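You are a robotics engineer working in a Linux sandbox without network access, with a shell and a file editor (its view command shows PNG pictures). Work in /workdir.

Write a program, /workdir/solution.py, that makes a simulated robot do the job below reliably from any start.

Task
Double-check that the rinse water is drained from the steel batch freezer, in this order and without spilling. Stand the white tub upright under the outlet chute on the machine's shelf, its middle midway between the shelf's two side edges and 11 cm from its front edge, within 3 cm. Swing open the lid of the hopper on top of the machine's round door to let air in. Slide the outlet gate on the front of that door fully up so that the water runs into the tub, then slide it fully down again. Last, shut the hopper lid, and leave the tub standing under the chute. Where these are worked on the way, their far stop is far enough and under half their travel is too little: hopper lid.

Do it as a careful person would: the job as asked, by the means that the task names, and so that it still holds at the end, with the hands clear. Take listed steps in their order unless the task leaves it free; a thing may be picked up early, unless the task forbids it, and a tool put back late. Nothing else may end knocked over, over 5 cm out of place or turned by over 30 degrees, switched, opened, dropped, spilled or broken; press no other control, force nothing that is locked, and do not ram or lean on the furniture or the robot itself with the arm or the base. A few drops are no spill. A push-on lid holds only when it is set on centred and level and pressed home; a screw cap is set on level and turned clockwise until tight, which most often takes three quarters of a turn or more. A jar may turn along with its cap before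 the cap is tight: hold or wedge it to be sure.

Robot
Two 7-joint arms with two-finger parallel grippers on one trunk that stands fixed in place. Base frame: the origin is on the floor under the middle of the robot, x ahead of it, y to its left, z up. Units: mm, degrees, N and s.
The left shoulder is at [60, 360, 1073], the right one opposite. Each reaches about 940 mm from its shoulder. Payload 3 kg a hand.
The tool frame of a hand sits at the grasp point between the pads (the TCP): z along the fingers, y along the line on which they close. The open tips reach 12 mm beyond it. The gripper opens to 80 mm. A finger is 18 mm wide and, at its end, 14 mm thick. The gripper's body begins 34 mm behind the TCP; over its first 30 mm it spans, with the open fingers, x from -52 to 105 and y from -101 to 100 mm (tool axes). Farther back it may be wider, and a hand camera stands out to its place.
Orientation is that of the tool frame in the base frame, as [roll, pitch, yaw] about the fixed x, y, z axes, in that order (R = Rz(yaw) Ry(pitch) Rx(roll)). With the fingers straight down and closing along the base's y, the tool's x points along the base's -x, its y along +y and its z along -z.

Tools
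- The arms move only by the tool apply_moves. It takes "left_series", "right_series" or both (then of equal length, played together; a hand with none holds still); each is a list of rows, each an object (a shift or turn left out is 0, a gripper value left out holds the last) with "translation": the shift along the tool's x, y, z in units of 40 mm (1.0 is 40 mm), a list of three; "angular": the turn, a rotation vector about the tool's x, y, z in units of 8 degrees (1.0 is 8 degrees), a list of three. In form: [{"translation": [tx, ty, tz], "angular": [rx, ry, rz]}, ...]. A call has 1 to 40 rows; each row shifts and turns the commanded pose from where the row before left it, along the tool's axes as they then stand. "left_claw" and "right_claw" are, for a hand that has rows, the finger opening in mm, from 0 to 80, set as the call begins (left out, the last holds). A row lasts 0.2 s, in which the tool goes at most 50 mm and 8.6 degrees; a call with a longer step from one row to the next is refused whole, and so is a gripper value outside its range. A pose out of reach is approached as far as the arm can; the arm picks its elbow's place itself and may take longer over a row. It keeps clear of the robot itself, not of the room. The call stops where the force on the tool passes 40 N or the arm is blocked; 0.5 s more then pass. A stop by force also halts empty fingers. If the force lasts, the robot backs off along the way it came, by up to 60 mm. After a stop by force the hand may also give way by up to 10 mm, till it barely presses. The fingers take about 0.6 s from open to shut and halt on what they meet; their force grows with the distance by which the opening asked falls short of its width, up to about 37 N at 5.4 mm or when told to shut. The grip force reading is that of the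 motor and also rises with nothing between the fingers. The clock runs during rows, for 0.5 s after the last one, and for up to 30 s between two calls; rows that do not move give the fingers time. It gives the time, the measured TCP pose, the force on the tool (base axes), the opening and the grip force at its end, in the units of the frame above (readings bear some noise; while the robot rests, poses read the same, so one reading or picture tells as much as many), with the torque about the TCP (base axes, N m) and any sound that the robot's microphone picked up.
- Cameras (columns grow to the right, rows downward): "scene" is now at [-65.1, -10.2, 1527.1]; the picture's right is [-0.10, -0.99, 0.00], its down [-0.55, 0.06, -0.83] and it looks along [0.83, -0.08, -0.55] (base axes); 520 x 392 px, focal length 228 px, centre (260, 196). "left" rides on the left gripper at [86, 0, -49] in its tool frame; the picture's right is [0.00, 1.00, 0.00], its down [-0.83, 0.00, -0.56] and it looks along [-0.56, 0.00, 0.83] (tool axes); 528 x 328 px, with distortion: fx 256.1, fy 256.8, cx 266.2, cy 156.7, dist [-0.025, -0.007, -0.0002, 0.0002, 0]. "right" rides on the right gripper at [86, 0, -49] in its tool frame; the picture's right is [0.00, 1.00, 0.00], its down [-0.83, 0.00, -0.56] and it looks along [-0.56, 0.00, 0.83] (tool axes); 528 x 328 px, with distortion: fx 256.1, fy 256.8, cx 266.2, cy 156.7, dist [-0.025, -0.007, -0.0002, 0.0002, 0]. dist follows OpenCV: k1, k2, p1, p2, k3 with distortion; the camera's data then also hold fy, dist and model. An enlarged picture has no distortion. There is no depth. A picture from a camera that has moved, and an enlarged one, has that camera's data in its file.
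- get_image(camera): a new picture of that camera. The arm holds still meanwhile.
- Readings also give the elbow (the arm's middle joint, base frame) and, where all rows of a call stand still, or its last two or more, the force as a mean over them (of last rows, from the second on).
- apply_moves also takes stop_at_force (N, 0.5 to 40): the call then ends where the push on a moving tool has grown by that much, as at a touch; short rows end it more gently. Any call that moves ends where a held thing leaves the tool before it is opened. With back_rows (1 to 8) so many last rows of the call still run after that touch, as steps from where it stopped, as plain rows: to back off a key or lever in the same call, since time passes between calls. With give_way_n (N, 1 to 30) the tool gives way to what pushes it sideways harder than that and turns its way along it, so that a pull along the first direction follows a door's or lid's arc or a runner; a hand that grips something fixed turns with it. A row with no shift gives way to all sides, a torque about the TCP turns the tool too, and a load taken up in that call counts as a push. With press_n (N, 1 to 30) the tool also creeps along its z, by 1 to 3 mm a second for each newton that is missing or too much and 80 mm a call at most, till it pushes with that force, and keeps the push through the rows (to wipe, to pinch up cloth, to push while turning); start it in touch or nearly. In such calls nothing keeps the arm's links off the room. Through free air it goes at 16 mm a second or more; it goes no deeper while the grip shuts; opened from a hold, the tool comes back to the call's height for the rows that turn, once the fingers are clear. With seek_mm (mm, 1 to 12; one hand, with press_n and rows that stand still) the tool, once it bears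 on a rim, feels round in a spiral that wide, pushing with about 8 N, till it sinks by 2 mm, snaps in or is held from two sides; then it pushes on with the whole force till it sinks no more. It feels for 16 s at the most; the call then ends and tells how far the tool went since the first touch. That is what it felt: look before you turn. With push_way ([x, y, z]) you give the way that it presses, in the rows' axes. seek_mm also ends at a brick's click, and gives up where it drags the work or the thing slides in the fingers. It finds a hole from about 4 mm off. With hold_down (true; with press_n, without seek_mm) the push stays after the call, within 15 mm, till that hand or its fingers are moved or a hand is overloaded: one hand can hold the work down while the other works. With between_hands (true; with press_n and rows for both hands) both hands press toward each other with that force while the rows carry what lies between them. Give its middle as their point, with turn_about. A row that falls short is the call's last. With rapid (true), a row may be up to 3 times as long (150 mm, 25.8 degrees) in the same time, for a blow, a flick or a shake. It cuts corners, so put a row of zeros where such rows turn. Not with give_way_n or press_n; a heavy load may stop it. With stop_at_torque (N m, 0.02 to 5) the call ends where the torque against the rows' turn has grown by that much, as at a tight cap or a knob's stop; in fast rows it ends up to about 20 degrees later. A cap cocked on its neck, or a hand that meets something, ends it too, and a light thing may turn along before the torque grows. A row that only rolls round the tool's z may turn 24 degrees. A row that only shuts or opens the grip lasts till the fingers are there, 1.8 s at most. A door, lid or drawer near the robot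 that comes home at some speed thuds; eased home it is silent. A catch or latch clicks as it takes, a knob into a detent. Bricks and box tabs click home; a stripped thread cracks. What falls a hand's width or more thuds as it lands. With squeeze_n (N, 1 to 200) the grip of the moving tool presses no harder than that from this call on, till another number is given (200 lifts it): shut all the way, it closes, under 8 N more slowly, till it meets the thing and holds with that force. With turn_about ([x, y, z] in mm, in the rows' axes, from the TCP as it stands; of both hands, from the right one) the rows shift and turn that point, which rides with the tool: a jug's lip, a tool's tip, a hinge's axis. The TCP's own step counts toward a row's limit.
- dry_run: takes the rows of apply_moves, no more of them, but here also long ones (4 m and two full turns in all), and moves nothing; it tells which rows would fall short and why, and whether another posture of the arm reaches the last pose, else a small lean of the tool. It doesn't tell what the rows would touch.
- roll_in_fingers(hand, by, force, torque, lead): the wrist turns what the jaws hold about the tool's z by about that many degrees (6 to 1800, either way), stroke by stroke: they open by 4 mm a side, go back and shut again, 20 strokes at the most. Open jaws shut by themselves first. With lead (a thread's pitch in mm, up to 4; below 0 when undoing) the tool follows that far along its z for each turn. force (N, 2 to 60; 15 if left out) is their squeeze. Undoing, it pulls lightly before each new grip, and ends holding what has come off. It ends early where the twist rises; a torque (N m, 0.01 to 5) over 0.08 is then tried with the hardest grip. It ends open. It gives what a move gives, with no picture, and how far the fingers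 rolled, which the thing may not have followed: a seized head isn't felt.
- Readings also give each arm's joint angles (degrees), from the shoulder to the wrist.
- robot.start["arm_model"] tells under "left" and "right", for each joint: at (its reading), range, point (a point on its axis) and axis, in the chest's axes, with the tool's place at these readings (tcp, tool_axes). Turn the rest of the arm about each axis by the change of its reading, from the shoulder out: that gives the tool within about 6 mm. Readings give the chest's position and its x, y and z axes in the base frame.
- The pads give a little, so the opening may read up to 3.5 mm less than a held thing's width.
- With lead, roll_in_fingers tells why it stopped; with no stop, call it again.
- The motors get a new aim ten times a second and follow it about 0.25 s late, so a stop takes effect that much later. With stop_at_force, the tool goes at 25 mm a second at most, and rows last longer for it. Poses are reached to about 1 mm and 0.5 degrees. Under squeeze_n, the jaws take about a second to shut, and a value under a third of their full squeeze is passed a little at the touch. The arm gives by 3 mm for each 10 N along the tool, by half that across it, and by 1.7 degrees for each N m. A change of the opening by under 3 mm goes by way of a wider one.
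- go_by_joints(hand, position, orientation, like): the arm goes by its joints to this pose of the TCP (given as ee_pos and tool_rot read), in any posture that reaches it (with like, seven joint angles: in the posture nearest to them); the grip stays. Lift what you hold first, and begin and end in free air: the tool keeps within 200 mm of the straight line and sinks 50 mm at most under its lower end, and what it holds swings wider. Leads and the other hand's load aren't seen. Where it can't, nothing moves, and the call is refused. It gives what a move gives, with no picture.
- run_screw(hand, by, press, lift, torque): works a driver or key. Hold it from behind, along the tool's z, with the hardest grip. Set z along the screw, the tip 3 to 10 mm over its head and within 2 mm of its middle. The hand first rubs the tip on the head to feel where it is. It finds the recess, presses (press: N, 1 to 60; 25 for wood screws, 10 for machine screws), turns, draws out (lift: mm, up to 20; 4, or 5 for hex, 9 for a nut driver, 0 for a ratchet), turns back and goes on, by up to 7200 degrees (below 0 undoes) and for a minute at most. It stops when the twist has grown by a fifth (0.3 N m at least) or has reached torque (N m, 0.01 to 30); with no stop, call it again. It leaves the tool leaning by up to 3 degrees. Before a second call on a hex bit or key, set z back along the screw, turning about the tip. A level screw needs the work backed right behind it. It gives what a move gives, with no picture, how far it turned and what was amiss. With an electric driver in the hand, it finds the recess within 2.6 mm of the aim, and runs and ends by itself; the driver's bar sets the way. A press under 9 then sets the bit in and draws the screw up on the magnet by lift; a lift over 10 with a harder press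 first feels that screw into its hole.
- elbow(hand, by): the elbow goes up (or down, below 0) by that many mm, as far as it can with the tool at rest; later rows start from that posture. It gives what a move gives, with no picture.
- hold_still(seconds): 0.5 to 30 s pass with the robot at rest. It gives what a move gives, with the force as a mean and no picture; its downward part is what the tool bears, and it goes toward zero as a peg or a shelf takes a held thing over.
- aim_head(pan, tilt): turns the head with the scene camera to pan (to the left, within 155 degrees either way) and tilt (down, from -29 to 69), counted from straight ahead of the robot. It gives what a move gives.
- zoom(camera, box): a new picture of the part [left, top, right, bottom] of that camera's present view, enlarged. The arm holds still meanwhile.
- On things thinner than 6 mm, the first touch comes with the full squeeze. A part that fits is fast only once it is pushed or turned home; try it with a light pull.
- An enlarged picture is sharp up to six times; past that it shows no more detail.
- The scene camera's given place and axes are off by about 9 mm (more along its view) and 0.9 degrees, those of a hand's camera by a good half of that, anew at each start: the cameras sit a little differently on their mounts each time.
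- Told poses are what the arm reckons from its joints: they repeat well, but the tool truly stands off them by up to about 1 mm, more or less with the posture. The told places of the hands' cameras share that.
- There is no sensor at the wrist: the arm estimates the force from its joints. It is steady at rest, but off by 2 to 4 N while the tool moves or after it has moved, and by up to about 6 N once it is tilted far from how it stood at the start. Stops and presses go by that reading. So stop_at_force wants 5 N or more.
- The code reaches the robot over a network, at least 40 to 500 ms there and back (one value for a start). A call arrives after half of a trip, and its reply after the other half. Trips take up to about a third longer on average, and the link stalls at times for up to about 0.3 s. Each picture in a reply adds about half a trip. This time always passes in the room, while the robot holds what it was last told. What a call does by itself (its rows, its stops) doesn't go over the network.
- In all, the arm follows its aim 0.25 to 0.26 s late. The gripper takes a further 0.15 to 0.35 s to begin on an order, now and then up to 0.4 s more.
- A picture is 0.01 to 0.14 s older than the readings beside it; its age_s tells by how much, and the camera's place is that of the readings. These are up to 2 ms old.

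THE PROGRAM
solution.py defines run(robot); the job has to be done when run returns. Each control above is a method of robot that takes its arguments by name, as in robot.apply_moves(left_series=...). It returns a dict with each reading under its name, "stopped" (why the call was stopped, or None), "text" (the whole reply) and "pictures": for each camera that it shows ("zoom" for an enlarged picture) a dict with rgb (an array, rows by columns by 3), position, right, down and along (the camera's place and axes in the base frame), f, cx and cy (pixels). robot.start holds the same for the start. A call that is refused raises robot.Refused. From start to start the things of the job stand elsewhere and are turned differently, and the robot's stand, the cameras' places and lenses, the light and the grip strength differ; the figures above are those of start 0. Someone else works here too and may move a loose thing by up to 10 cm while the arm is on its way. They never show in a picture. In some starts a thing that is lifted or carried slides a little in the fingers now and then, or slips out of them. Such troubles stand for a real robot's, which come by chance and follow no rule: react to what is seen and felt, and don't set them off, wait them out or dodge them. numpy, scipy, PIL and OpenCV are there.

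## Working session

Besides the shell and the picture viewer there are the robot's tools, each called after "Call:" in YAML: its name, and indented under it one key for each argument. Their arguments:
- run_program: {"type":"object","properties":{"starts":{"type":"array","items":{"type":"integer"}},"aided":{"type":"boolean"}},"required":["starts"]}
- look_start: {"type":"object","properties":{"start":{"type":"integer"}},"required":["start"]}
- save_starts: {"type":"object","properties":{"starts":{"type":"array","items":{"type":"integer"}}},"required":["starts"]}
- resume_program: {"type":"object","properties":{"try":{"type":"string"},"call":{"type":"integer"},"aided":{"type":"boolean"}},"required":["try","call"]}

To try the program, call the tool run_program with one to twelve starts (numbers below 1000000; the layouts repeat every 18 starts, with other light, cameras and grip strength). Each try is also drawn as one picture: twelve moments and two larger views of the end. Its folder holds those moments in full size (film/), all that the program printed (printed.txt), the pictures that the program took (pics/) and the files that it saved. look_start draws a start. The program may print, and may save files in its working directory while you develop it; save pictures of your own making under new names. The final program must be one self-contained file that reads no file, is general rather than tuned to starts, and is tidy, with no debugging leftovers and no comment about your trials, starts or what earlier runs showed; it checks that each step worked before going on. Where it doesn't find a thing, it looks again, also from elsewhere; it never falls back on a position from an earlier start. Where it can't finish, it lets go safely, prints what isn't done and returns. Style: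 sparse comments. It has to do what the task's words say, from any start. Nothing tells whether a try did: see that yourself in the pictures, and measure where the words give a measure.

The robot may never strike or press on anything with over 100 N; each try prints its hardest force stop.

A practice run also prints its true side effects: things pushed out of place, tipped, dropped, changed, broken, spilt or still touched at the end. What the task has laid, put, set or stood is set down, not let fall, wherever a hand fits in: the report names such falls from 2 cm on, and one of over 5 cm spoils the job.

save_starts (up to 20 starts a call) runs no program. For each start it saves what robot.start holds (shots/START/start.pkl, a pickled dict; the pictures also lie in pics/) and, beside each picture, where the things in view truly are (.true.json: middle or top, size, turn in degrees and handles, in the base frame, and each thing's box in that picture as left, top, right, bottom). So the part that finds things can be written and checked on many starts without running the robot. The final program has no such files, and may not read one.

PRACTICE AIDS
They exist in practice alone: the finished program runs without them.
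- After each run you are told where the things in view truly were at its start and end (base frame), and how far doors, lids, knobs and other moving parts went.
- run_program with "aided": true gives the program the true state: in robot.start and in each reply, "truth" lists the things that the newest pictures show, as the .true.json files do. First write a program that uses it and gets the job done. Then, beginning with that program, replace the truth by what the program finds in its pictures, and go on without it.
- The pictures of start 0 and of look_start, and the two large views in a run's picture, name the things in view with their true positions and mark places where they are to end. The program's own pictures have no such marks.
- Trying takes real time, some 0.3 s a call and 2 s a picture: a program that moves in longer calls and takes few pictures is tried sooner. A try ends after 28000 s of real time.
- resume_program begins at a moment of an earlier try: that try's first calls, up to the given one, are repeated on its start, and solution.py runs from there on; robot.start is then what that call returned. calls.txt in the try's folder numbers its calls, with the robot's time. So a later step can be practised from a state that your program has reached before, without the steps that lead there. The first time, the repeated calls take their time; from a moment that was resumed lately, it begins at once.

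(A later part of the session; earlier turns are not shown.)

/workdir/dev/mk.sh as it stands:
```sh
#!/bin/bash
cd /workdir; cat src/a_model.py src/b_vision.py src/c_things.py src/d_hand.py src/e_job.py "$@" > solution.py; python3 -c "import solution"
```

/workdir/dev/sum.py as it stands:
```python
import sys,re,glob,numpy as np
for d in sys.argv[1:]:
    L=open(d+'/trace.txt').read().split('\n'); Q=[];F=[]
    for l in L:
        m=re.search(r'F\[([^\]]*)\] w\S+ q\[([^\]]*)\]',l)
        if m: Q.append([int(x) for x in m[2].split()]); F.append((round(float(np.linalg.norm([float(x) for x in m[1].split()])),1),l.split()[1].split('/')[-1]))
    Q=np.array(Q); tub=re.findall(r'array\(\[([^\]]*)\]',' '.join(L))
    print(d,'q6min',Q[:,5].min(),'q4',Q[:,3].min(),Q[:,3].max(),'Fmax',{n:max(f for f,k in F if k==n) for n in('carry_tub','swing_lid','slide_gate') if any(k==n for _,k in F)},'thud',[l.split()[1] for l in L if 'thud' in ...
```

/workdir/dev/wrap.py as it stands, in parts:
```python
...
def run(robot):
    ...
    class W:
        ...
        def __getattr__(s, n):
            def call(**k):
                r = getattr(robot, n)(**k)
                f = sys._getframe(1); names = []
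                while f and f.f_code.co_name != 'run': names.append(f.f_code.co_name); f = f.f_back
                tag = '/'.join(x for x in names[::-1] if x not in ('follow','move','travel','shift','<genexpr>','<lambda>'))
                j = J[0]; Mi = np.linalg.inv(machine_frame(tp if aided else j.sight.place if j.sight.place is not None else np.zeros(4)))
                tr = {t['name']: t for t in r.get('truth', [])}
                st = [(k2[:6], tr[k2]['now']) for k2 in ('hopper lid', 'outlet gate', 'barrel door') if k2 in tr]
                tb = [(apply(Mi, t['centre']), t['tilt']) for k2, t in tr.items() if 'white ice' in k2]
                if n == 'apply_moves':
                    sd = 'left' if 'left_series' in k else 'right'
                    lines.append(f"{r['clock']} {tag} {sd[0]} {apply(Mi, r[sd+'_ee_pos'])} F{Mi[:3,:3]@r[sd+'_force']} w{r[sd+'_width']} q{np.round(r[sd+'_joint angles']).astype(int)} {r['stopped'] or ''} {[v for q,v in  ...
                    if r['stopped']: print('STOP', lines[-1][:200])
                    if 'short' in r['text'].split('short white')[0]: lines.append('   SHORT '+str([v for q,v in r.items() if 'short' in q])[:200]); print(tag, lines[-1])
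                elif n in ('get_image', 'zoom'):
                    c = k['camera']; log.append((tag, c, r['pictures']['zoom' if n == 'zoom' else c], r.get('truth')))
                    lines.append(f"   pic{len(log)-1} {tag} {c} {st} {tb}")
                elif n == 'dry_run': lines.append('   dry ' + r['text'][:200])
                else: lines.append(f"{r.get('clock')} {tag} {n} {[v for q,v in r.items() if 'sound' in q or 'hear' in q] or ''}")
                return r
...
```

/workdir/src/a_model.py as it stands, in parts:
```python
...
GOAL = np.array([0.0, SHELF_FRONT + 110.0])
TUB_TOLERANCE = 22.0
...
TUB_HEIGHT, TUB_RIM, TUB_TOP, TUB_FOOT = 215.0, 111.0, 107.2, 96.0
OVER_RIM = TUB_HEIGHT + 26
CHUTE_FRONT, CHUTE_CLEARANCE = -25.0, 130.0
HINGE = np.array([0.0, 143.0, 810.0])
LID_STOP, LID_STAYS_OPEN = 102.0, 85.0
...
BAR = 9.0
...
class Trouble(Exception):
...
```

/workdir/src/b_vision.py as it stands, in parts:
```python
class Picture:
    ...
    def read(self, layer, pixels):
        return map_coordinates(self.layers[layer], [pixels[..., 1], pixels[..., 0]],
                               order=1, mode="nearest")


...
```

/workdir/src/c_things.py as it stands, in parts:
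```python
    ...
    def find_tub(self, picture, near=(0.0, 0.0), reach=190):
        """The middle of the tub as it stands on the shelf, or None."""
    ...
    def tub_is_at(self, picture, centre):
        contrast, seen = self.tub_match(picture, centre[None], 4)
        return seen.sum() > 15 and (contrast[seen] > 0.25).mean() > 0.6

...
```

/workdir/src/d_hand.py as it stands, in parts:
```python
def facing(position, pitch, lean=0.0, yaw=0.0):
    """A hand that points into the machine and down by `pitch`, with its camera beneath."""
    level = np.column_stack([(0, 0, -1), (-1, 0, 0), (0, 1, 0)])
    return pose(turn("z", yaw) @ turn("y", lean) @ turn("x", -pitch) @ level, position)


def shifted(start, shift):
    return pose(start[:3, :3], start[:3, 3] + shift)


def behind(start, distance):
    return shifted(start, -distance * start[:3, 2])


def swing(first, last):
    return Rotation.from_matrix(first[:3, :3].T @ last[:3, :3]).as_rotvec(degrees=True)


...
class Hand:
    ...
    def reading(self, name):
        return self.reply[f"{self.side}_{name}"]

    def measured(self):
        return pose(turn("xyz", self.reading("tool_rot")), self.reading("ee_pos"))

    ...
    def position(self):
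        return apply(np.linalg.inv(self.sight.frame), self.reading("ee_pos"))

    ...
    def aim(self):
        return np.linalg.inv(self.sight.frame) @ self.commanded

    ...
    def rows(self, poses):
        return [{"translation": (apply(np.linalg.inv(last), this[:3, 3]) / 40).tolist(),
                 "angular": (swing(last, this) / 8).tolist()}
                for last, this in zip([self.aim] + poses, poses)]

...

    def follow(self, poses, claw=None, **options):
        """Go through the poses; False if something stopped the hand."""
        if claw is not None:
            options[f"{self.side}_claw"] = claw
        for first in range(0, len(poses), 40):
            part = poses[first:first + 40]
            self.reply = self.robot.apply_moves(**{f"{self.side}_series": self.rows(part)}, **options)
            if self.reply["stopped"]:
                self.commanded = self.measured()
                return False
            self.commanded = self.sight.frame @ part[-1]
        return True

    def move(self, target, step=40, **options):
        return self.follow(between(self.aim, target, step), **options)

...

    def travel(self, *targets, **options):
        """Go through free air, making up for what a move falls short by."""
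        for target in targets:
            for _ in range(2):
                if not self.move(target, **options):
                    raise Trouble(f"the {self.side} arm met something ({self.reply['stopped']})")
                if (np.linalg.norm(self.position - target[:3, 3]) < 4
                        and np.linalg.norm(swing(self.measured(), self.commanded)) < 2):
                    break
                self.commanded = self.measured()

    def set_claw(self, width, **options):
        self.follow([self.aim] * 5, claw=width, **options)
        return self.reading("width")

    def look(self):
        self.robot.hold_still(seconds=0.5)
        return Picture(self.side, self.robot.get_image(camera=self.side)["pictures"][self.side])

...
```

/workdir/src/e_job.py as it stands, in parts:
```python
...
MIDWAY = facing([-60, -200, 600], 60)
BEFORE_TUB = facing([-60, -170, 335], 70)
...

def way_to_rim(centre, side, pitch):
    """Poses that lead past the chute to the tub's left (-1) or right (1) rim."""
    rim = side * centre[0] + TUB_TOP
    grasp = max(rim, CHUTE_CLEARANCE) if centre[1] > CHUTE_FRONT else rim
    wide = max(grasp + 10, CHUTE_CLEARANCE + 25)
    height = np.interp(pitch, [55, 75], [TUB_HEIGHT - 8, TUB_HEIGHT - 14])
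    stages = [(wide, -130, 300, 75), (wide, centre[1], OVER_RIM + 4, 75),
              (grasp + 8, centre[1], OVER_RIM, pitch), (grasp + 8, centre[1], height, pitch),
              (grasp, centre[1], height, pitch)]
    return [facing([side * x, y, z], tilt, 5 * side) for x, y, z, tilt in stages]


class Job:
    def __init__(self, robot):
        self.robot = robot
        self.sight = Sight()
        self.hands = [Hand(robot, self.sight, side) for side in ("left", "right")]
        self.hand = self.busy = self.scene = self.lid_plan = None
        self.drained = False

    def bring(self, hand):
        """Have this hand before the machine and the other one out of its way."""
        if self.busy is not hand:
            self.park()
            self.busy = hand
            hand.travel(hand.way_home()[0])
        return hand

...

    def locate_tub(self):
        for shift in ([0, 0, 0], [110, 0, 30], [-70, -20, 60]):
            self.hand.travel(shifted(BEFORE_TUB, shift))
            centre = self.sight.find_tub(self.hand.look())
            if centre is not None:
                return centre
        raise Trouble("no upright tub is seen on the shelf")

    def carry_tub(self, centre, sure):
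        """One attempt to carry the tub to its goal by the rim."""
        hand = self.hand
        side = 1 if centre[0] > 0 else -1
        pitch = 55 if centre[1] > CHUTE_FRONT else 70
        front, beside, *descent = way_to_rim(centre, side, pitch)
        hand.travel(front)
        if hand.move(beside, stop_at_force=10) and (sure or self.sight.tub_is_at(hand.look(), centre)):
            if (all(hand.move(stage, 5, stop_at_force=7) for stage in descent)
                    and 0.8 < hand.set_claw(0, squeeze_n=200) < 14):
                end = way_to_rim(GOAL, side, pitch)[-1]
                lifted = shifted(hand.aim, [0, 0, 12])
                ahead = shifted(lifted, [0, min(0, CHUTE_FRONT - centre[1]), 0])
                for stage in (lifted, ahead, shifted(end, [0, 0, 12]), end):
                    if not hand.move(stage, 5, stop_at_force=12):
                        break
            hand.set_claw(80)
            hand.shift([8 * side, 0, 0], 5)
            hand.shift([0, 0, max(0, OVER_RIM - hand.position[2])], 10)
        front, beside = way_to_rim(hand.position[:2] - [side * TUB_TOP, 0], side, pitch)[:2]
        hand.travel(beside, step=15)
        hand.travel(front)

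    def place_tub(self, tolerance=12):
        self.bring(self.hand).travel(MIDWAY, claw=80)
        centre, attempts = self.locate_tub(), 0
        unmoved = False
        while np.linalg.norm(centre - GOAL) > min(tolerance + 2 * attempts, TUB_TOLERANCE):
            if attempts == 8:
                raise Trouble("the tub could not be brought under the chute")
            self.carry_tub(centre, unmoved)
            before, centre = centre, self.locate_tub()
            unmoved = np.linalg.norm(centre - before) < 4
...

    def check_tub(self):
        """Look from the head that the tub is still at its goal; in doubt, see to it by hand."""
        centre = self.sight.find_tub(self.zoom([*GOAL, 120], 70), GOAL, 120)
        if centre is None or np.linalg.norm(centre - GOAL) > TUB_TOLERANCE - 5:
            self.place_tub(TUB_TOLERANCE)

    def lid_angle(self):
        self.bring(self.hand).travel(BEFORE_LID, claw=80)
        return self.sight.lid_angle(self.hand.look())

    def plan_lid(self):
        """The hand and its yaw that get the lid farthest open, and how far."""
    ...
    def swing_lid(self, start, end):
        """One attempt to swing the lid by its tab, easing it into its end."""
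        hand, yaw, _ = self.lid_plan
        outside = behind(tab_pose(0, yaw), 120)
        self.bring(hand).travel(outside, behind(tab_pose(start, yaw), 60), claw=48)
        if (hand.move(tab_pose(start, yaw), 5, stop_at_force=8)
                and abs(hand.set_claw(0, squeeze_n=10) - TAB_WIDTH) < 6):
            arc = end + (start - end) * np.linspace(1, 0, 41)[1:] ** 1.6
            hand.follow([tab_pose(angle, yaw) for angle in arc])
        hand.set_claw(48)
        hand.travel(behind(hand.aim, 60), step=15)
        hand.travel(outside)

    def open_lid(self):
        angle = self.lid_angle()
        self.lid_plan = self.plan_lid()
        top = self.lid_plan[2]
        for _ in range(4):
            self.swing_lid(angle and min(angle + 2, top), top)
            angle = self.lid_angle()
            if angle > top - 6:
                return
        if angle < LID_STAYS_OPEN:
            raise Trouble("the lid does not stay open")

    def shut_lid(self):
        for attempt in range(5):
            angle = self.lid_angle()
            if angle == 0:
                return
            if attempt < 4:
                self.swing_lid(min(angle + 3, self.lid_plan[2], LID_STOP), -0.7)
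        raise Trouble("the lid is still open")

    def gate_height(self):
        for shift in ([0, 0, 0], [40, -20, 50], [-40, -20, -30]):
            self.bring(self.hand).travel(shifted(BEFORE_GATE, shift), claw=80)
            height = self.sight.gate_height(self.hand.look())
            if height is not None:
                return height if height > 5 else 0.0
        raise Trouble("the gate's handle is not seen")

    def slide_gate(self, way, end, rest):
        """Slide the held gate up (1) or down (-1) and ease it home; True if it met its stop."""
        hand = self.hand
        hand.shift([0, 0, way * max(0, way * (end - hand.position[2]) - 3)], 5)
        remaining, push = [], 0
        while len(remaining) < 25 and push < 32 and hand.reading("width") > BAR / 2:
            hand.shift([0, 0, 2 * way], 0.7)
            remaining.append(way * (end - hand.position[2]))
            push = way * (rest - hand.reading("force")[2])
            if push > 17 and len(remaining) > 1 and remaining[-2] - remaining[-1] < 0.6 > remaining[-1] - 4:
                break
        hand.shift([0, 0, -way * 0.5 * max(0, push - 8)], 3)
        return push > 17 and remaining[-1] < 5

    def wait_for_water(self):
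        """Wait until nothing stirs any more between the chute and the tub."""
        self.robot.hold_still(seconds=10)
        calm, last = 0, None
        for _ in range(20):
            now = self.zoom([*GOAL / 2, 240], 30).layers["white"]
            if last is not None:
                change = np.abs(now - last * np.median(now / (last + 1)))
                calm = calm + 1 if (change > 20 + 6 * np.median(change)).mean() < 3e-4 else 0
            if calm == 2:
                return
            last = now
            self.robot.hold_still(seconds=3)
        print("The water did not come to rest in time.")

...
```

Call:
run_program:
  starts: [12,15,13]
  aided: true

```text
start 12: the program ran to its end; ended at 26 s after 18 calls; force stops 0; side effects: none; picture: runs/020_start12/film.png
truly, at the start (base frame, mm): short white ice cream tub middle [670.0, -36.0, 638.0], turned -71.0 degrees; hopper lid middle [712.0, -20.0, 1340.0], turned to -0.0 degrees (shut 0.0, open 102.0); outlet gate middle [705.0, -27.0, 1074.0], slid to -0.0 (shut 0.0, open 62.0); upper left door latch middle [679.0, 118.0, 1229.0], turned to -0.0 degrees (shut 0.0, open 110.0); blue pack of wipes middle [753.0, 237.0, 1439.0], turned -35.0 degrees; upper right door latch middle [851.0, -54.0, 1229.0], turned to 0.0 degrees (shut 0.0, open 110.0); model ice cream cone middle [779.0, 110.0, 1450.0], turned -45.0 degrees
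truly, at the end (base frame, mm): short white ice cream tub middle [604.0, -90.0, 638.0], turned -58.0 degrees; batch freezer shelf top [660.0, -73.0, 530.0], turned -45.0 degrees; hopper lid middle [712.0, -20.0, 1340.0], turned to -0.0 degrees (shut 0.0, open 102.0); outlet gate middle [705.0, -27.0, 1074.0], slid to -0.0 (shut 0.0, open 62.0); upper left door latch middle [679.0, 118.0, 1229.0], turned to -0.0 degrees (shut 0.0, open 110.0); blue pack of wipes middle [753.0, 237.0, 1439.0], turned -35.0 degrees; lower left door latch middle [679.0, 118.0, 985.0], turned to -0.0 degrees (shut 0.0, open 110.0); barrel door middle [763.0, 23.0, 1098.0], turned to 0.0 degrees (shut 0.0, open 100.0); model ice cream cone middle [779.0, 110.0, 1450.0], turned -45.0 degrees
truly, parts that move: hopper lid turns from 0 (shut) to 102 (open) degrees: -0 at the start, -0 to -0 on the way, -0 at the end; outlet gate slides from 0 (shut) to 62 (open) mm: -0 at the start, -0 to -0 on the way, -0 at the end; upper left door latch turns from 0 (shut) to 110 (open) degrees: -0 at the start, -0 to -0 on the way, -0 at the end; upper right door latch turns from 0 (shut) to 110 (open) degrees: 0 at the start, 0 to 0 on the way, 0 at the end; barrel door turns from 0 (shut) to 100 (open) degrees: 0 at the start, 0 to 0 on the way, 0 at the end; lower left door latch turns from 0 (shut) to 110 (open) degrees: -0 at the start, -0 to -0 on the way, -0 at the end; lower right door latch turns from 0 (shut) to 110 (open) degrees: 0 at the start, 0 to 0 on the way, 0 at the end
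[-19.  33.]
[-19.  33.]
True (array([-19.,  33., 108.]), 0)
True [-19. -61. 204.] (array([-22.,  22., 108.]), 0) -4.0
True [-19. -77. 204.] (array([-28.,   6., 108.]), 0) -3.3
True [-19. -91. 203.] (array([-25.,  -7., 108.]), 0) -2.4
True [ -19. -106.  203.] (array([-28., -22., 108.]), 1) -1.8
True [ -19. -122.  203.] (array([-34., -39., 108.]), 0) -0.7
True [ -19. -136.  204.] (array([-28., -50., 108.]), 0) -0.1
(array([-28., -51., 108.]), 0)

start 15: the program ran to its end; ended at 27 s after 18 calls; force stops 0; side effects: none; picture: runs/020_start15/film.png
truly, at the start (base frame, mm): short white ice cream tub middle [585.0, 103.0, 638.0], turned -49.0 degrees; batch freezer shelf top [589.0, -2.0, 530.0], turned -45.0 degrees; hopper lid middle [641.0, 50.0, 1340.0], turned to -0.0 degrees (shut 0.0, open 102.0); outlet gate middle [635.0, 43.0, 1074.0], slid to -0.0 (shut 0.0, open 62.0); upper left door latch middle [608.0, 189.0, 1229.0], turned to -0.0 degrees (shut 0.0, open 110.0); blue pack of wipes middle [660.0, 330.0, 1439.0], turned -35.0 degrees; model ice cream cone middle [685.0, 203.0, 1450.0], turned -45.0 degrees
truly, at the end (base frame, mm): short white ice cream tub middle [528.0, 44.0, 638.0], turned -47.0 degrees; batch freezer shelf top [589.0, -2.0, 530.0], turned -45.0 degrees; hopper lid middle [641.0, 50.0, 1340.0], turned to -0.0 degrees (shut 0.0, open 102.0); outlet gate middle [635.0, 43.0, 1074.0], slid to -0.0 (shut 0.0, open 62.0); lower left door latch middle [608.0, 189.0, 985.0], turned to -0.0 degrees (shut 0.0, open 110.0); upper left door latch middle [608.0, 189.0, 1229.0], turned to -0.0 degrees (shut 0.0, open 110.0); blue pack of wipes middle [660.0, 330.0, 1439.0], turned -35.0 degrees; lower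 right door latch middle [780.0, 17.0, 985.0], turned to 0.0 degrees (shut 0.0, open 110.0); model ice cream cone middle [685.0, 203.0, 1450.0], turned -45.0 degrees; barrel door middle [692.0, 94.0, 1098.0], turned to 0.0 degrees (shut 0.0, open 100.0)
truly, parts that move: hopper lid turns from 0 (shut) to 102 (open) degrees: -0 at the start, -0 to -0 on the way, -0 at the end; outlet gate slides from 0 (shut) to 62 (open) mm: -0 at the start, -0 to -0 on the way, -0 at the end; upper left door latch turns from 0 (shut) to 110 (open) degrees: -0 at the start, -0 to -0 on the way, -0 at the end; barrel door turns from 0 (shut) to 100 (open) degrees: 0 at the start, 0 to 0 on the way, 0 at the end; lower left door latch turns from 0 (shut) to 110 (open) degrees: -0 at the start, -0 to -0 on the way, -0 at the end; lower right door latch turns from 0 (shut) to 110 (open) degrees: 0 at the start, 0 to 0 on the way, 0 at the end
[-77.  72.]
[-77.  72.]
True (array([-77.,  72., 108.]), 0)
True [-77. -23. 204.] (array([-76.,  62., 108.]), 0) -10.7
True [-77. -38. 204.] (array([-76.,  46., 108.]), 0) -10.0
True [-77. -53. 204.] (array([-77.,  32., 108.]), 0) -8.8
True [-77. -67. 204.] (array([-76.,  19., 108.]), 0) -8.8
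True [-77. -83. 204.] (array([-78.,   4., 108.]), 0) -8.5
True [-77. -98. 204.] (array([-76., -10., 108.]), 0) -7.3
(array([-76., -10., 108.]), 0)

start 13: the program ran to its end; ended at 29 s after 18 calls; force stops 0; side effects: none; picture: runs/020_start13/film.png
truly, at the start (base frame, mm): short white ice cream tub middle [608.0, -4.0, 638.0], turned -83.0 degrees; batch freezer shelf top [589.0, -73.0, 530.0], turned -45.0 degrees; hopper lid middle [641.0, -20.0, 1340.0], turned to -0.0 degrees (shut 0.0, open 102.0); outlet gate middle [635.0, -27.0, 1074.0], slid to -0.0 (shut 0.0, open 62.0); cold key middle [562.0, 209.0, 1300.0], slid to -0.0 (shut 0.0, open 2.0); faster key middle [562.0, 209.0, 1319.0], slid to -0.0 (shut 0.0, open 2.0); green start key middle [562.0, 209.0, 1282.0], slid to -0.0 (shut 0.0, open 2.0); temperature key middle [576.0, 195.0, 1300.0], slid to -0.0 (shut 0.0, open 2.0); slower key middle [576.0, 195.0, 1319.0], slid to -0.0 (shut 0.0, open 2.0); red stop key middle [576.0, 195.0, 1282.0], slid to -0.0 (shut 0.0, open 2.0); blue pack of wipes middle [667.0, 309.0, 1439.0], turned -35.0 degrees; upper left door latch middle [608.0, 118.0, 1229.0], turned to -0.0 degrees (shut 0.0, open 110.0); model ice cream cone middle [692.0, 182.0, 1450.0], turned -45.0 degrees; upper right door latch middle [780.0, -54.0, 1229.0], turned to 0.0 degrees (shut 0.0, open 110.0); grey gelato pan middle [861.0, 369.0, 1453.0], turned -45.0 degrees; lower left door latch middle [608.0, 118.0, 985.0], turned to -0.0 degrees (shut 0.0, open 110.0)
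truly, at the end (base frame, mm): short white ice cream tub middle [550.0, -60.0, 638.0], turned -83.0 degrees; batch freezer shelf top [589.0, -73.0, 530.0], turned -45.0 degrees; hopper lid middle [641.0, -20.0, 1340.0], turned to -0.0 degrees (shut 0.0, open 102.0); outlet gate middle [635.0, -27.0, 1074.0], slid to -0.0 (shut 0.0, open 62.0); cold key middle [562.0, 209.0, 1300.0], slid to -0.0 (shut 0.0, open 2.0); faster key middle [562.0, 209.0, 1319.0], slid to -0.0 (shut 0.0, open 2.0); green start key middle [562.0, 209.0, 1282.0], slid to -0.0 (shut 0.0, open 2.0); temperature key middle [576.0, 195.0, 1300.0], slid to -0.0 (shut 0.0, open 2.0); slower key middle [576.0, 195.0, 1319.0], slid to -0.0 (shut 0.0, open 2.0); red stop key middle [576.0, 195.0, 1282.0], slid to -0.0 (shut 0.0, open 2.0); blue pack of wipes middle [667.0, 309.0, 1439.0], turned -35.0 degrees; upper left door latch middle [608.0, 118.0, 1229.0], turned to -0.0 degrees (shut 0.0, open 110.0); model ice cream cone middle [692.0, 182.0, 1450.0], turned -45.0 degrees; lower left door latch middle [608.0, 118.0, 985.0], turned to -0.0 degrees (shut 0.0, open 110.0); barrel door middle [692.0, 23.0, 1098.0], turned to 0.0 degrees (shut 0.0, open 100.0); grey gelato pan middle [861.0, 369.0, 1453.0], turned -45.0 degrees
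truly, parts that move: hopper lid turns from 0 (shut) to 102 (open) degrees: -0 at the start, -0 to -0 on the way, -0 at the end; outlet gate slides from 0 (shut) to 62 (open) mm: -0 at the start, -0 to -0 on the way, -0 at the end; cold key slides from 0 (shut) to 2 (open) mm: -0 at the start, -0 to -0 on the way, -0 at the end; faster key slides from 0 (shut) to 2 (open) mm: -0 at the start, -0 to -0 on the way, -0 at the end; green start key slides from 0 (shut) to 2 (open) mm: -0 at the start, -0 to -0 on the way, -0 at the end; temperature key slides from 0 (shut) to 2 (open) mm: -0 at the start, -0 to -0 on the way, -0 at the end; slower key slides from 0 (shut) to 2 (open) mm: -0 at the start, -0 to -0 on the way, -0 at the end; red stop key slides from 0 (shut) to 2 (open) mm: -0 at the start, -0 to -0 on the way, -0 at the end
[-35.  62.]
[-35.  62.]
True (array([-35.,  62., 108.]), 0)
True [-36. -33. 203.] (array([-38.,  52., 108.]), 0) 7.8
True [-36. -48. 203.] (array([-38.,  38., 108.]), 0) 6.9
True [-36. -62. 203.] (array([-37.,  25., 108.]), 0) 6.8
True [-35. -77. 203.] (array([-37.,  11., 108.]), 0) 6.7
True [-36. -93. 203.] (array([-38.,  -3., 109.]), 1) 5.9
True [ -35. -107.  203.] (array([-37., -19., 108.]), 0) 6.7
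(array([-37., -18., 108.]), 0)
```

```bash
cd /workdir; ls runs/020_start12/pics runs/014_start13/pics | head -60; python3 - <<'E'
import cv2,glob,numpy as np
fs=[sorted(glob.glob(f'runs/020_start{s}/pics/*right.png')) for s in (12,15,13)]
print([len(f) for f in fs])
E
```

```text
runs/014_start13/pics:
000_left.json
000_left.png
000_right.json
000_right.png
000_scene.json
000_scene.png
004_scene.json
004_scene.png
010_right.json
010_right.png
015_right.json
015_right.png
020_right.json
020_right.png
024_right.json
024_right.png
029_right.json
029_right.png
035_right.json
035_right.png
057_right.json
057_right.png
063_right.json
063_right.png
084_right.json
084_right.png
090_right.json
090_right.png
109_right.json
109_right.png
114_right.json
114_right.png
129_right.json
129_right.png
132_right.json
132_right.png
133_zoom.json
133_zoom.png
147_zoom.json
147_zoom.png
149_zoom.json
149_zoom.png
151_zoom.json
151_zoom.png
165_right.json
165_right.png
168_right.json
168_right.png
181_right.json
181_right.png
184_zoom.json
184_zoom.png

runs/020_start12/pics:
000_left.json
000_left.png
000_right.json
000_right.png
000_scene.json
[3, 3, 3]
```

```bash
cd /workdir; python3 - <<'E'
import cv2,glob,numpy as np
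fs=[sorted(glob.glob(f'runs/020_start{s}/pics/*right.png'))[-1] for s in (12,15)]+['runs/014_start13/pics/029_right.png','runs/014_start13/pics/035_right.png']
I=[cv2.imread(f) for f in fs]
cv2.imwrite('dev/a.png',np.vstack([np.hstack(I[:2]),np.hstack(I[2:])]))
E
```

```text
(no output)
```

View /workdir/dev/a.png

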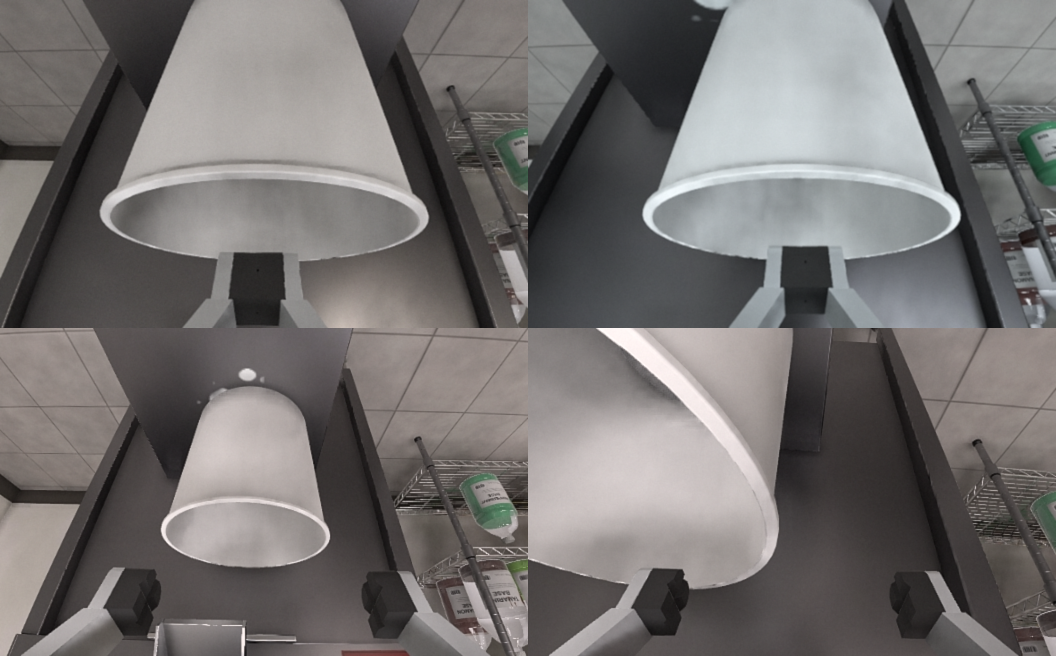

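```bash
cd /workdir; for s in 3 7; do grep -n -B2 -A2 thud runs/014_start$s/trace.txt | sed 's/q\[[^]]*\]//' | cut -c1-260; echo; done; grep -h "array" runs/014_start7/trace.txt runs/013_start1[01]/trace.txt | sed 's/.*array(\[\([^]]*\)\].*/\1/' | awk -F, '{printf "%d %d\n",$1/10,$2/10}' | uniq | tr '\n' ';'
```

```text
103-170.3 shut_lid/swing_lid r [  1.3 169.9 951.8] F[2.3 2.3 5.4] w47.6    [('hopper', 102.0), ('outlet', -0.0)] [(array([  2.8, -40.8, 108. ]), 0)]
104-173.3 shut_lid/swing_lid/set_claw r [  0.5 170.5 952.4] F[-0.9  0.9  6.2] w31.9    [('hopper', 102.0), ('outlet', -0.0)] [(array([  2.8, -40.8, 108. ]), 0)]
105:181.8 shut_lid/swing_lid r [  1.5  -4.6 814.7] F[ 3.5  2.6 10.5] w31.9   ['thud'] [('hopper', -0.0), ('outlet', -0.0), ('barrel', 0.3)] [(array([  2.8, -40.8, 108. ]), 0)]
106-184.2 shut_lid/swing_lid/set_claw r [  1.5  -4.6 814.7] F[2.4 0.6 5. ] w48.1    [('hopper', -0.0), ('outlet', -0.0), ('barrel', 0.3)] [(array([  2.8, -40.8, 108. ]), 0)]
107-185.8 shut_lid/swing_lid r [  0.9 -53.4 845.1] F[2.1 2.5 3.9] w48.1    [('hopper', -0.0), ('outlet', -0.0), ('barrel', 0.3)] [(array([  2.8, -40.8, 108. ]), 0)]

104-185.9 shut_lid/swing_lid r [  3.3 167.5 953.1] F[0.8 0.6 3.1] w47.9    [('hopper', 102.0), ('outlet', 0.0)] [(array([ -1.4, -42.3, 108. ]), 0)]
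105-188.7 shut_lid/swing_lid/set_claw r [ -0.2 168.1 953.4] F[-4.7 -0.3  3.4] w32.0    [('hopper', 102.0), ('outlet', -0.0)] [(array([ -1.4, -42.3, 108. ]), 0)]
106:197.4 shut_lid/swing_lid r [  2.2  -6.3 816.1] F[-0.4  1.9 13.5] w32.1   ['thud'] [('hopper', -0.0), ('outlet', -0.0), ('barrel', 0.8)] [(array([ -1.4, -42.3, 108. ]), 0)]
107-200.2 shut_lid/swing_lid/set_claw r [  2.2  -6.3 816.1] F[ 2.4 -0.8  3.4] w47.9    [('hopper', -0.0), ('outlet', -0.0), ('barrel', 0.8)] [(array([ -1.4, -42.3, 108. ]), 0)]
108-201.7 shut_lid/swing_lid r [  3.2 -55.5 845.6] F[2.3 0.8 4.4] w47.9    [('hopper', -0.0), ('outlet', -0.0), ('barrel', 0.8)] [(array([ -1.4, -42.3, 108. ]), 0)]

-1 5;-2 5;-2 -2;0 -3;0 -4;-4 2;-4 3;-4 -1;0 -4;-2 5;2 2;2 -2;0 -5;
```

```bash
cd /workdir; cp -r src dev/src_014; python3 - <<'E'
import re
def sub(path, old, new):
    s=open(path).read(); assert s.count(old)==1,(path,old[:50],s.count(old)); open(path,'w').write(s.replace(old,new))
def between(path, a, b, new):
    s=open(path).read(); i=s.index(a); j=s.index(b,i); open(path,'w').write(s[:i]+new+s[j:])
A,D,J='src/a_model.py','src/d_hand.py','src/e_job.py'
sub(A,'''OVER_RIM = TUB_HEIGHT + 26
CHUTE_FRONT, CHUTE_CLEARANCE = -25.0, 130.0
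''','''HOOK_FREE, HOOK_BEARING = 80.0, 87.0
CLEAR_OF_CHUTE = -30.0
''')
between(D,'    def follow(','    def move(','''    def follow(self, poses, claw=None, **options):
        """Go through the poses; False if the hand was stopped or fell short."""
        if claw is not None:
            options[f"{self.side}_claw"] = claw
        for first in range(0, len(poses), 40):
            part = poses[first:first + 40]
            self.reply = self.robot.apply_moves(**{f"{self.side}_series": self.rows(part)}, **options)
            if self.reply["stopped"] or "hand out of reach" in self.reply["text"]:
                self.commanded = self.measured()
                return False
            self.commanded = self.sight.frame @ part[-1]
        return True

''')
between(D,'    def travel(','    def set_claw(','''    def is_at(self, target):
        miss = np.linalg.inv(self.sight.frame @ target) @ self.measured()
        return np.linalg.norm(miss[:3, 3]) < 4 and np.linalg.norm(swing(np.eye(4), miss)) < 2

    def travel(self, *targets, **options):
        """Go through free air, making up for what a move falls short by."""
        for target in targets:
            for _ in range(2):
                self.move(target, **options)
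                if self.reply["stopped"]:
                    raise Trouble(f"the {self.side} arm met something ({self.reply['stopped']})")
                if not self.is_at(target):
                    self.reply = self.robot.hold_still(seconds=1)
                if self.is_at(target):
                    break
                self.commanded = self.measured()

''')
between(J,'def way_to_rim(','class Job:','''def hook_pose(centre, radius, pitch):
    """The pose with the shut fingers inside the tub's front rim."""
    return facing([centre[0], centre[1] - radius, TUB_HEIGHT - 12], pitch)


def rim_pose(centre):
    """The pose that pinches the tub's left rim."""
    return facing([centre[0] - TUB_TOP, centre[1], TUB_HEIGHT - 12], 69, lean=-5)


''')
between(J,'    def locate_tub(','    def check_tub(','''    def locate_tub(self):
        for shift in ([0, 0, 0], [110, 0, 30], [-70, -20, 60]):
            self.hand.travel(shifted(BEFORE_TUB, shift), claw=80)
            centre = self.sight.find_tub(self.hand.look())
            if centre is not None:
                return centre
        raise Trouble("no upright tub is seen on the shelf")

    def reach_in(self, target, claw, centre, sure):
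        """Lower the fingers to the rim if a last look shows the tub where it was."""
        hand = self.hand
        hand.travel(behind(target, OVER_RIM), claw=claw)
        there = sure or self.sight.tub_is_at(hand.look(), centre)
        return there and hand.move(target, 5, stop_at_force=7)

    def lift_out(self):
        hand = self.hand
        hand.travel(behind(hand.aim, max(0, TUB_HEIGHT + OVER_RIM - hand.position[2])), step=10)

    def pull_tub(self, centre, sure):
        """Slide the tub out from under the chute, where the hand has no room to grip it."""
        if self.reach_in(hook_pose(centre, HOOK_FREE, 65), 0, centre, sure):
            self.hand.move(hook_pose([centre[0], GOAL[1]], HOOK_BEARING, 75), 3, stop_at_force=8)
            self.hand.shift([0, 8, 0], 3)
        self.lift_out()

    def carry_tub(self, centre, sure):
        hand = self.hand
        if self.reach_in(rim_pose(centre), 80, centre, sure):
            if 0.8 < hand.set_claw(0, squeeze_n=200) < 14:
                for stage in (rim_pose(centre), rim_pose(GOAL)):
                    if not hand.move(shifted(stage, [0, 0, 12]), 5, stop_at_force=12):
                        break
                if hand.reading("width") > 0.8:
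                    hand.shift([0, 0, rim_pose(GOAL)[2, 3] - hand.aim[2, 3]], 3, stop_at_force=10)
            hand.set_claw(80)
        self.lift_out()

    def place_tub(self, tolerance=12):
        self.bring(self.hand).travel(MIDWAY, claw=80)
        centre, unmoved, attempts = self.locate_tub(), False, 0
        while np.linalg.norm(centre - GOAL) > min(tolerance + attempts, TUB_TOLERANCE):
            if attempts == 12:
                raise Trouble("the tub could not be brought under the chute")
            attempt = self.pull_tub if centre[1] > CLEAR_OF_CHUTE else self.carry_tub
            attempt(centre, unmoved)
            before, centre = centre, self.locate_tub()
            unmoved = np.linalg.norm(centre - before) < 4
            attempts += 1
        self.hand.travel(MIDWAY)

''')
sub(A,'HOOK_FREE, HOOK_BEARING','OVER_RIM = 45.0\nHOOK_FREE, HOOK_BEARING')
sub(J,'np.linspace(1, 0, 41)[1:] ** 1.6','np.linspace(1, 0, 81)[1:] ** 2')
between(J,'    def open_lid(','    def gate_height(','''    def open_lid(self):
        angle = self.lid_angle()
        self.lid_plan = self.plan_lid()
        top = self.lid_plan[2]
        for _ in range(4):
            self.swing_lid(min(angle + 2, top) if angle else 0, top)
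            angle = self.lid_angle()
            if angle > top - 6:
                return
        if angle < LID_STAYS_OPEN:
            raise Trouble("the lid does not stay open")

    def shut_lid(self):
        top = min(self.lid_plan[2], LID_STOP)
        angle = self.lid_angle() or top
        for _ in range(4):
            self.swing_lid(min(angle + 3, top), -0.7)
            angle = self.lid_angle()
            if angle == 0:
                return
        raise Trouble("the lid is still open")

''')
between(J,'    def slide_gate(','    def wait_for_water(','''    def slide_gate(self, way, end, rest):
        """Slide the held gate up (1) or down (-1) and ease it home; True if it met its stop."""
        hand = self.hand
        hand.shift([0, 0, way * max(0, way * (end - hand.position[2]) - 3)], 5)
        push, at_stop = 0, False
        for _ in range(25):
            if at_stop or push > 32 or hand.reading("width") < BAR / 2:
                break
            before = hand.position[2]
            hand.shift([0, 0, 2 * way], 0.7)
            push = way * (rest - hand.reading("force")[2])
            stands = way * (hand.position[2] - before) < 0.6 or push > 32
            at_stop = stands and push > 18 and way * (end - hand.position[2]) < 5
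        hand.shift([0, 0, -way * 0.5 * max(0, push - 8)], 3)
        return at_stop

''')
sub('dev/wrap.py',"""if 'short' in r['text'].split('short white')[0]: lines.append('   SHORT '+str([v for q,v in r.items() if 'short' in q])[:200])""","""if 'out of reach' in r['text']: lines.append('   SHORT '+str([v for q,v in r.items() if 'reach' in q])[:200])""")
sub('dev/sum.py',"('carry_tub','swing_lid','slide_gate')","('pull_tub','carry_tub','reach_in','swing_lid','slide_gate')")
E
dev/mk.sh dev/wrap.py
```

```text
(no output)
```

Call:
run_program:
  starts: [7,13,11,10]
  aided: true

```text
start 7: the program ran to its end; ended at 230 s after 118 calls; force stops 0; side effects: none; picture: runs/021_start7/film.png
truly, at the start (base frame, mm): short white ice cream tub middle [651.0, -59.0, 638.0], turned 116.0 degrees; hopper lid middle [677.0, -56.0, 1340.0], turned to -0.0 degrees (shut 0.0, open 102.0); outlet gate middle [670.0, -63.0, 1074.0], slid to -0.0 (shut 0.0, open 62.0); cold key middle [597.0, 173.0, 1300.0], slid to -0.0 (shut 0.0, open 2.0); faster key middle [597.0, 173.0, 1319.0], slid to -0.0 (shut 0.0, open 2.0); green start key middle [597.0, 173.0, 1282.0], slid to -0.0 (shut 0.0, open 2.0); slower key middle [611.0, 159.0, 1319.0], slid to -0.0 (shut 0.0, open 2.0); blue pack of wipes middle [694.0, 266.0, 1439.0], turned -35.0 degrees; upper left door latch middle [643.0, 83.0, 1229.0], turned to -0.0 degrees (shut 0.0, open 110.0); upper right door latch middle [815.0, -89.0, 1229.0], turned to 0.0 degrees (shut 0.0, open 110.0); model ice cream cone middle [720.0, 139.0, 1450.0], turned -45.0 degrees; barrel door middle [728.0, -12.0, 1098.0], turned to 0.0 degrees (shut 0.0, open 100.0)
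truly, at the end (base frame, mm): short white ice cream tub middle [588.0, -145.0, 638.0], turned 116.0 degrees; batch freezer shelf top [624.0, -108.0, 530.0], turned -45.0 degrees; hopper lid middle [676.0, -57.0, 1340.0], turned to -0.0 degrees (shut 0.0, open 102.0); outlet gate middle [669.0, -64.0, 1074.0], slid to -0.0 (shut 0.0, open 62.0); blue pack of wipes middle [694.0, 266.0, 1439.0], turned -35.0 degrees; upper left door latch middle [643.0, 83.0, 1229.0], turned to -0.0 degrees (shut 0.0, open 110.0); model ice cream cone middle [720.0, 139.0, 1450.0], turned -45.0 degrees; upper right door latch middle [815.0, -89.0, 1229.0], turned to 0.0 degrees (shut 0.0, open 110.0); barrel door middle [727.0, -14.0, 1098.0], turned to 0.5 degrees (shut 0.0, open 100.0)
truly, parts that move: hopper lid turns from 0 (shut) to 102 (open) degrees: -0 at the start, -0 to 102 on the way, -0 at the end; outlet gate slides from 0 (shut) to 62 (open) mm: -0 at the start, -0 to 62 on the way, -0 at the end; cold key slides from 0 (shut) to 2 (open) mm: -0 at the start, -0 to -0 on the way, -0 at the end; faster key slides from 0 (shut) to 2 (open) mm: -0 at the start, -0 to -0 on the way, -0 at the end; green start key slides from 0 (shut) to 2 (open) mm: -0 at the start, -0 to -0 on the way, -0 at the end; slower key slides from 0 (shut) to 2 (open) mm: -0 at the start, -0 to -0 on the way, -0 at the end; upper left door latch turns from 0 (shut) to 110 (open) degrees: -0 at the start, -0 to -0 on the way, -0 at the end; upper right door latch turns from 0 (shut) to 110 (open) degrees: 0 at the start, 0 to 0 on the way, 0 at the end
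Done: the water is drained into the tub; gate and lid are shut.
err [ 0.9 -1.4  1.2] 0.18 1.1

start 13: the program ran to its end; ended at 227 s after 113 calls; force stops 0; side effects: none; picture: runs/021_start13/film.png
truly, at the start (base frame, mm): short white ice cream tub middle [608.0, -4.0, 638.0], turned -83.0 degrees; batch freezer shelf top [589.0, -73.0, 530.0], turned -45.0 degrees; hopper lid middle [641.0, -20.0, 1340.0], turned to -0.0 degrees (shut 0.0, open 102.0); outlet gate middle [635.0, -27.0, 1074.0], slid to -0.0 (shut 0.0, open 62.0); cold key middle [562.0, 209.0, 1300.0], slid to -0.0 (shut 0.0, open 2.0); faster key middle [562.0, 209.0, 1319.0], slid to -0.0 (shut 0.0, open 2.0); green start key middle [562.0, 209.0, 1282.0], slid to -0.0 (shut 0.0, open 2.0); temperature key middle [576.0, 195.0, 1300.0], slid to -0.0 (shut 0.0, open 2.0); slower key middle [576.0, 195.0, 1319.0], slid to -0.0 (shut 0.0, open 2.0); red stop key middle [576.0, 195.0, 1282.0], slid to -0.0 (shut 0.0, open 2.0); blue pack of wipes middle [667.0, 309.0, 1439.0], turned -35.0 degrees; upper left door latch middle [608.0, 118.0, 1229.0], turned to -0.0 degrees (shut 0.0, open 110.0); model ice cream cone middle [692.0, 182.0, 1450.0], turned -45.0 degrees; upper right door latch middle [780.0, -54.0, 1229.0], turned to 0.0 degrees (shut 0.0, open 110.0); grey gelato pan middle [861.0, 369.0, 1453.0], turned -45.0 degrees; lower left door latch middle [608.0, 118.0, 985.0], turned to -0.0 degrees (shut 0.0, open 110.0)
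truly, at the end (base frame, mm): short white ice cream tub middle [557.0, -107.0, 638.0], turned -80.0 degrees; batch freezer shelf top [589.0, -73.0, 530.0], turned -45.0 degrees; hopper lid middle [641.0, -21.0, 1340.0], turned to -0.0 degrees (shut 0.0, open 102.0); outlet gate middle [634.0, -28.0, 1074.0], slid to -0.0 (shut 0.0, open 62.0); green start key middle [562.0, 209.0, 1282.0], slid to -0.0 (shut 0.0, open 2.0); slower key middle [576.0, 195.0, 1319.0], slid to -0.0 (shut 0.0, open 2.0); blue pack of wipes middle [667.0, 309.0, 1439.0], turned -35.0 degrees; upper left door latch middle [608.0, 118.0, 1229.0], turned to -0.0 degrees (shut 0.0, open 110.0); model ice cream cone middle [692.0, 182.0, 1450.0], turned -45.0 degrees; upper right door latch middle [780.0, -54.0, 1229.0], turned to 0.0 degrees (shut 0.0, open 110.0); grey gelato pan middle [861.0, 369.0, 1453.0], turned -45.0 degrees; lower left door latch middle [608.0, 118.0, 985.0], turned to -0.0 degrees (shut 0.0, open 110.0); grey gelato pan middle [861.0, 369.0, 1466.0], turned -45.0 degrees
truly, parts that move: hopper lid turns from 0 (shut) to 102 (open) degrees: -0 at the start, -0 to 102 on the way, -0 at the end; outlet gate slides from 0 (shut) to 62 (open) mm: -0 at the start, -0 to 62 on the way, -0 at the end; cold key slides from 0 (shut) to 2 (open) mm: -0 at the start, -0 to -0 on the way, -0 at the end; faster key slides from 0 (shut) to 2 (open) mm: -0 at the start, -0 to -0 on the way, -0 at the end; green start key slides from 0 (shut) to 2 (open) mm: -0 at the start, -0 to -0 on the way, -0 at the end; temperature key slides from 0 (shut) to 2 (open) mm: -0 at the start, -0 to -0 on the way, -0 at the end; slower key slides from 0 (shut) to 2 (open) mm: -0 at the start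, -0 to -0 on the way, -0 at the end; red stop key slides from 0 (shut) to 2 (open) mm: -0 at the start, -0 to -0 on the way, -0 at the end
Done: the water is drained into the tub; gate and lid are shut.
err [0.6 0.6 0.5] 0.09 1.0

start 11: the program ran to its end; ended at 244 s after 135 calls; force stops 0; side effects: none; picture: runs/021_start11/film.png
truly, at the start (base frame, mm): short white ice cream tub middle [669.0, -48.0, 638.0], turned 115.0 degrees; hopper lid middle [689.0, -68.0, 1340.0], turned to -0.0 degrees (shut 0.0, open 102.0); outlet gate middle [679.0, -68.0, 1074.0], slid to -0.0 (shut 0.0, open 62.0); upper right door latch middle [763.0, -190.0, 1229.0], turned to 0.0 degrees (shut 0.0, open 110.0); upper left door latch middle [763.0, 54.0, 1229.0], turned to -0.0 degrees (shut 0.0, open 110.0); barrel door middle [756.0, -73.0, 1098.0], turned to 0.0 degrees (shut 0.0, open 100.0); lower right door latch middle [763.0, -190.0, 985.0], turned to 0.0 degrees (shut 0.0, open 110.0); blue pack of wipes middle [900.0, 97.0, 1439.0], turned -80.0 degrees
truly, at the end (base frame, mm): short white ice cream tub middle [569.0, -68.0, 638.0], turned 120.0 degrees; batch freezer shelf top [615.0, -68.0, 530.0], turned -90.0 degrees; hopper lid middle [689.0, -68.0, 1340.0], turned to -0.0 degrees (shut 0.0, open 102.0); outlet gate middle [679.0, -68.0, 1074.0], slid to -0.0 (shut 0.0, open 62.0); upper right door latch middle [763.0, -190.0, 1229.0], turned to 0.0 degrees (shut 0.0, open 110.0); upper left door latch middle [763.0, 54.0, 1229.0], turned to -0.0 degrees (shut 0.0, open 110.0); barrel door middle [755.0, -73.0, 1098.0], turned to 0.2 degrees (shut 0.0, open 100.0); lower right door latch middle [763.0, -190.0,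 985.0], turned to 0.0 degrees (shut 0.0, open 110.0); blue pack of wipes middle [900.0, 97.0, 1439.0], turned -80.0 degrees
truly, parts that move: hopper lid turns from 0 (shut) to 102 (open) degrees: -0 at the start, -0 to 102 on the way, -0 at the end; outlet gate slides from 0 (shut) to 62 (open) mm: -0 at the start, -0 to 62 on the way, -0 at the end; upper right door latch turns from 0 (shut) to 110 (open) degrees: 0 at the start, 0 to 0 on the way, 0 at the end; upper left door latch turns from 0 (shut) to 110 (open) degrees: -0 at the start, -0 to -0 on the way, -0 at the end; barrel door turns from 0 (shut) to 100 (open) degrees: 0 at the start, 0 to 0.3 on the way, 0.2 at the end; lower right door latch turns from 0 (shut) to 110 (open) degrees: 0 at the start, 0 to 0 on the way, 0 at the end; cold key slides from 0 (shut) to 2 (open) mm: -0 at the start, -0 to -0 on the way, -0 at the end; faster key slides from 0 (shut) to 2 (open) mm: -0 at the start, -0 to -0 on the way, -0 at the end
Done: the water is drained into the tub; gate and lid are shut.
err [-0.2  0.7 -1.1] 0.05 1.2

start 10: the program ran to its end; ended at 238 s after 126 calls; force stops 0; side effects: none; picture: runs/021_start10/film.png
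truly, at the start (base frame, mm): short white ice cream tub middle [648.0, 48.0, 638.0], turned -163.0 degrees; batch freezer shelf top [660.0, -2.0, 530.0], turned -45.0 degrees; hopper lid middle [712.0, 50.0, 1340.0], turned to -0.0 degrees (shut 0.0, open 102.0); outlet gate middle [705.0, 43.0, 1074.0], slid to -0.0 (shut 0.0, open 62.0); upper left door latch middle [679.0, 189.0, 1229.0], turned to -0.0 degrees (shut 0.0, open 110.0); blue pack of wipes middle [739.0, 322.0, 1439.0], turned -35.0 degrees; model ice cream cone middle [764.0, 194.0, 1450.0], turned -45.0 degrees; lower left door latch middle [679.0, 189.0, 985.0], turned to -0.0 degrees (shut 0.0, open 110.0)
truly, at the end (base frame, mm): short white ice cream tub middle [627.0, -34.0, 638.0], turned -160.0 degrees; batch freezer shelf top [660.0, -2.0, 530.0], turned -45.0 degrees; hopper lid middle [712.0, 50.0, 1340.0], turned to -0.0 degrees (shut 0.0, open 102.0); outlet gate middle [705.0, 43.0, 1074.0], slid to -0.0 (shut 0.0, open 62.0); upper left door latch middle [679.0, 189.0, 1229.0], turned to -0.0 degrees (shut 0.0, open 110.0); blue pack of wipes middle [739.0, 322.0, 1439.0], turned -35.0 degrees; model ice cream cone middle [764.0, 194.0, 1450.0], turned -45.0 degrees; lower left door latch middle [679.0, 189.0, 985.0], turned to -0.0 degrees (shut 0.0, open 110.0)
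truly, parts that move: hopper lid turns from 0 (shut) to 102 (open) degrees: -0 at the start, -0 to 102 on the way, -0 at the end; outlet gate slides from 0 (shut) to 62 (open) mm: -0 at the start, -0 to 62 on the way, -0 at the end; upper left door latch turns from 0 (shut) to 110 (open) degrees: -0 at the start, -0 to -0 on the way, -0 at the end; lower left door latch turns from 0 (shut) to 110 (open) degrees: -0 at the start, -0 to -0 on the way, -0 at the end; barrel door turns from 0 (shut) to 100 (open) degrees: 0 at the start, 0 to 0.2 on the way, 0 at the end; cold key slides from 0 (shut) to 2 (open) mm: -0 at the start, -0 to -0 on the way, -0 at the end; faster key slides from 0 (shut) to 2 (open) mm: -0 at the start, -0 to -0 on the way, -0 at the end; green start key slides from 0 (shut) to 2 (open) mm: -0 at the start, -0 to -0 on the way, -0 at the end
Done: the water is drained into the tub; gate and lid are shut.
err [-1.5 -1.1  2.5] 0.19 1.1
```

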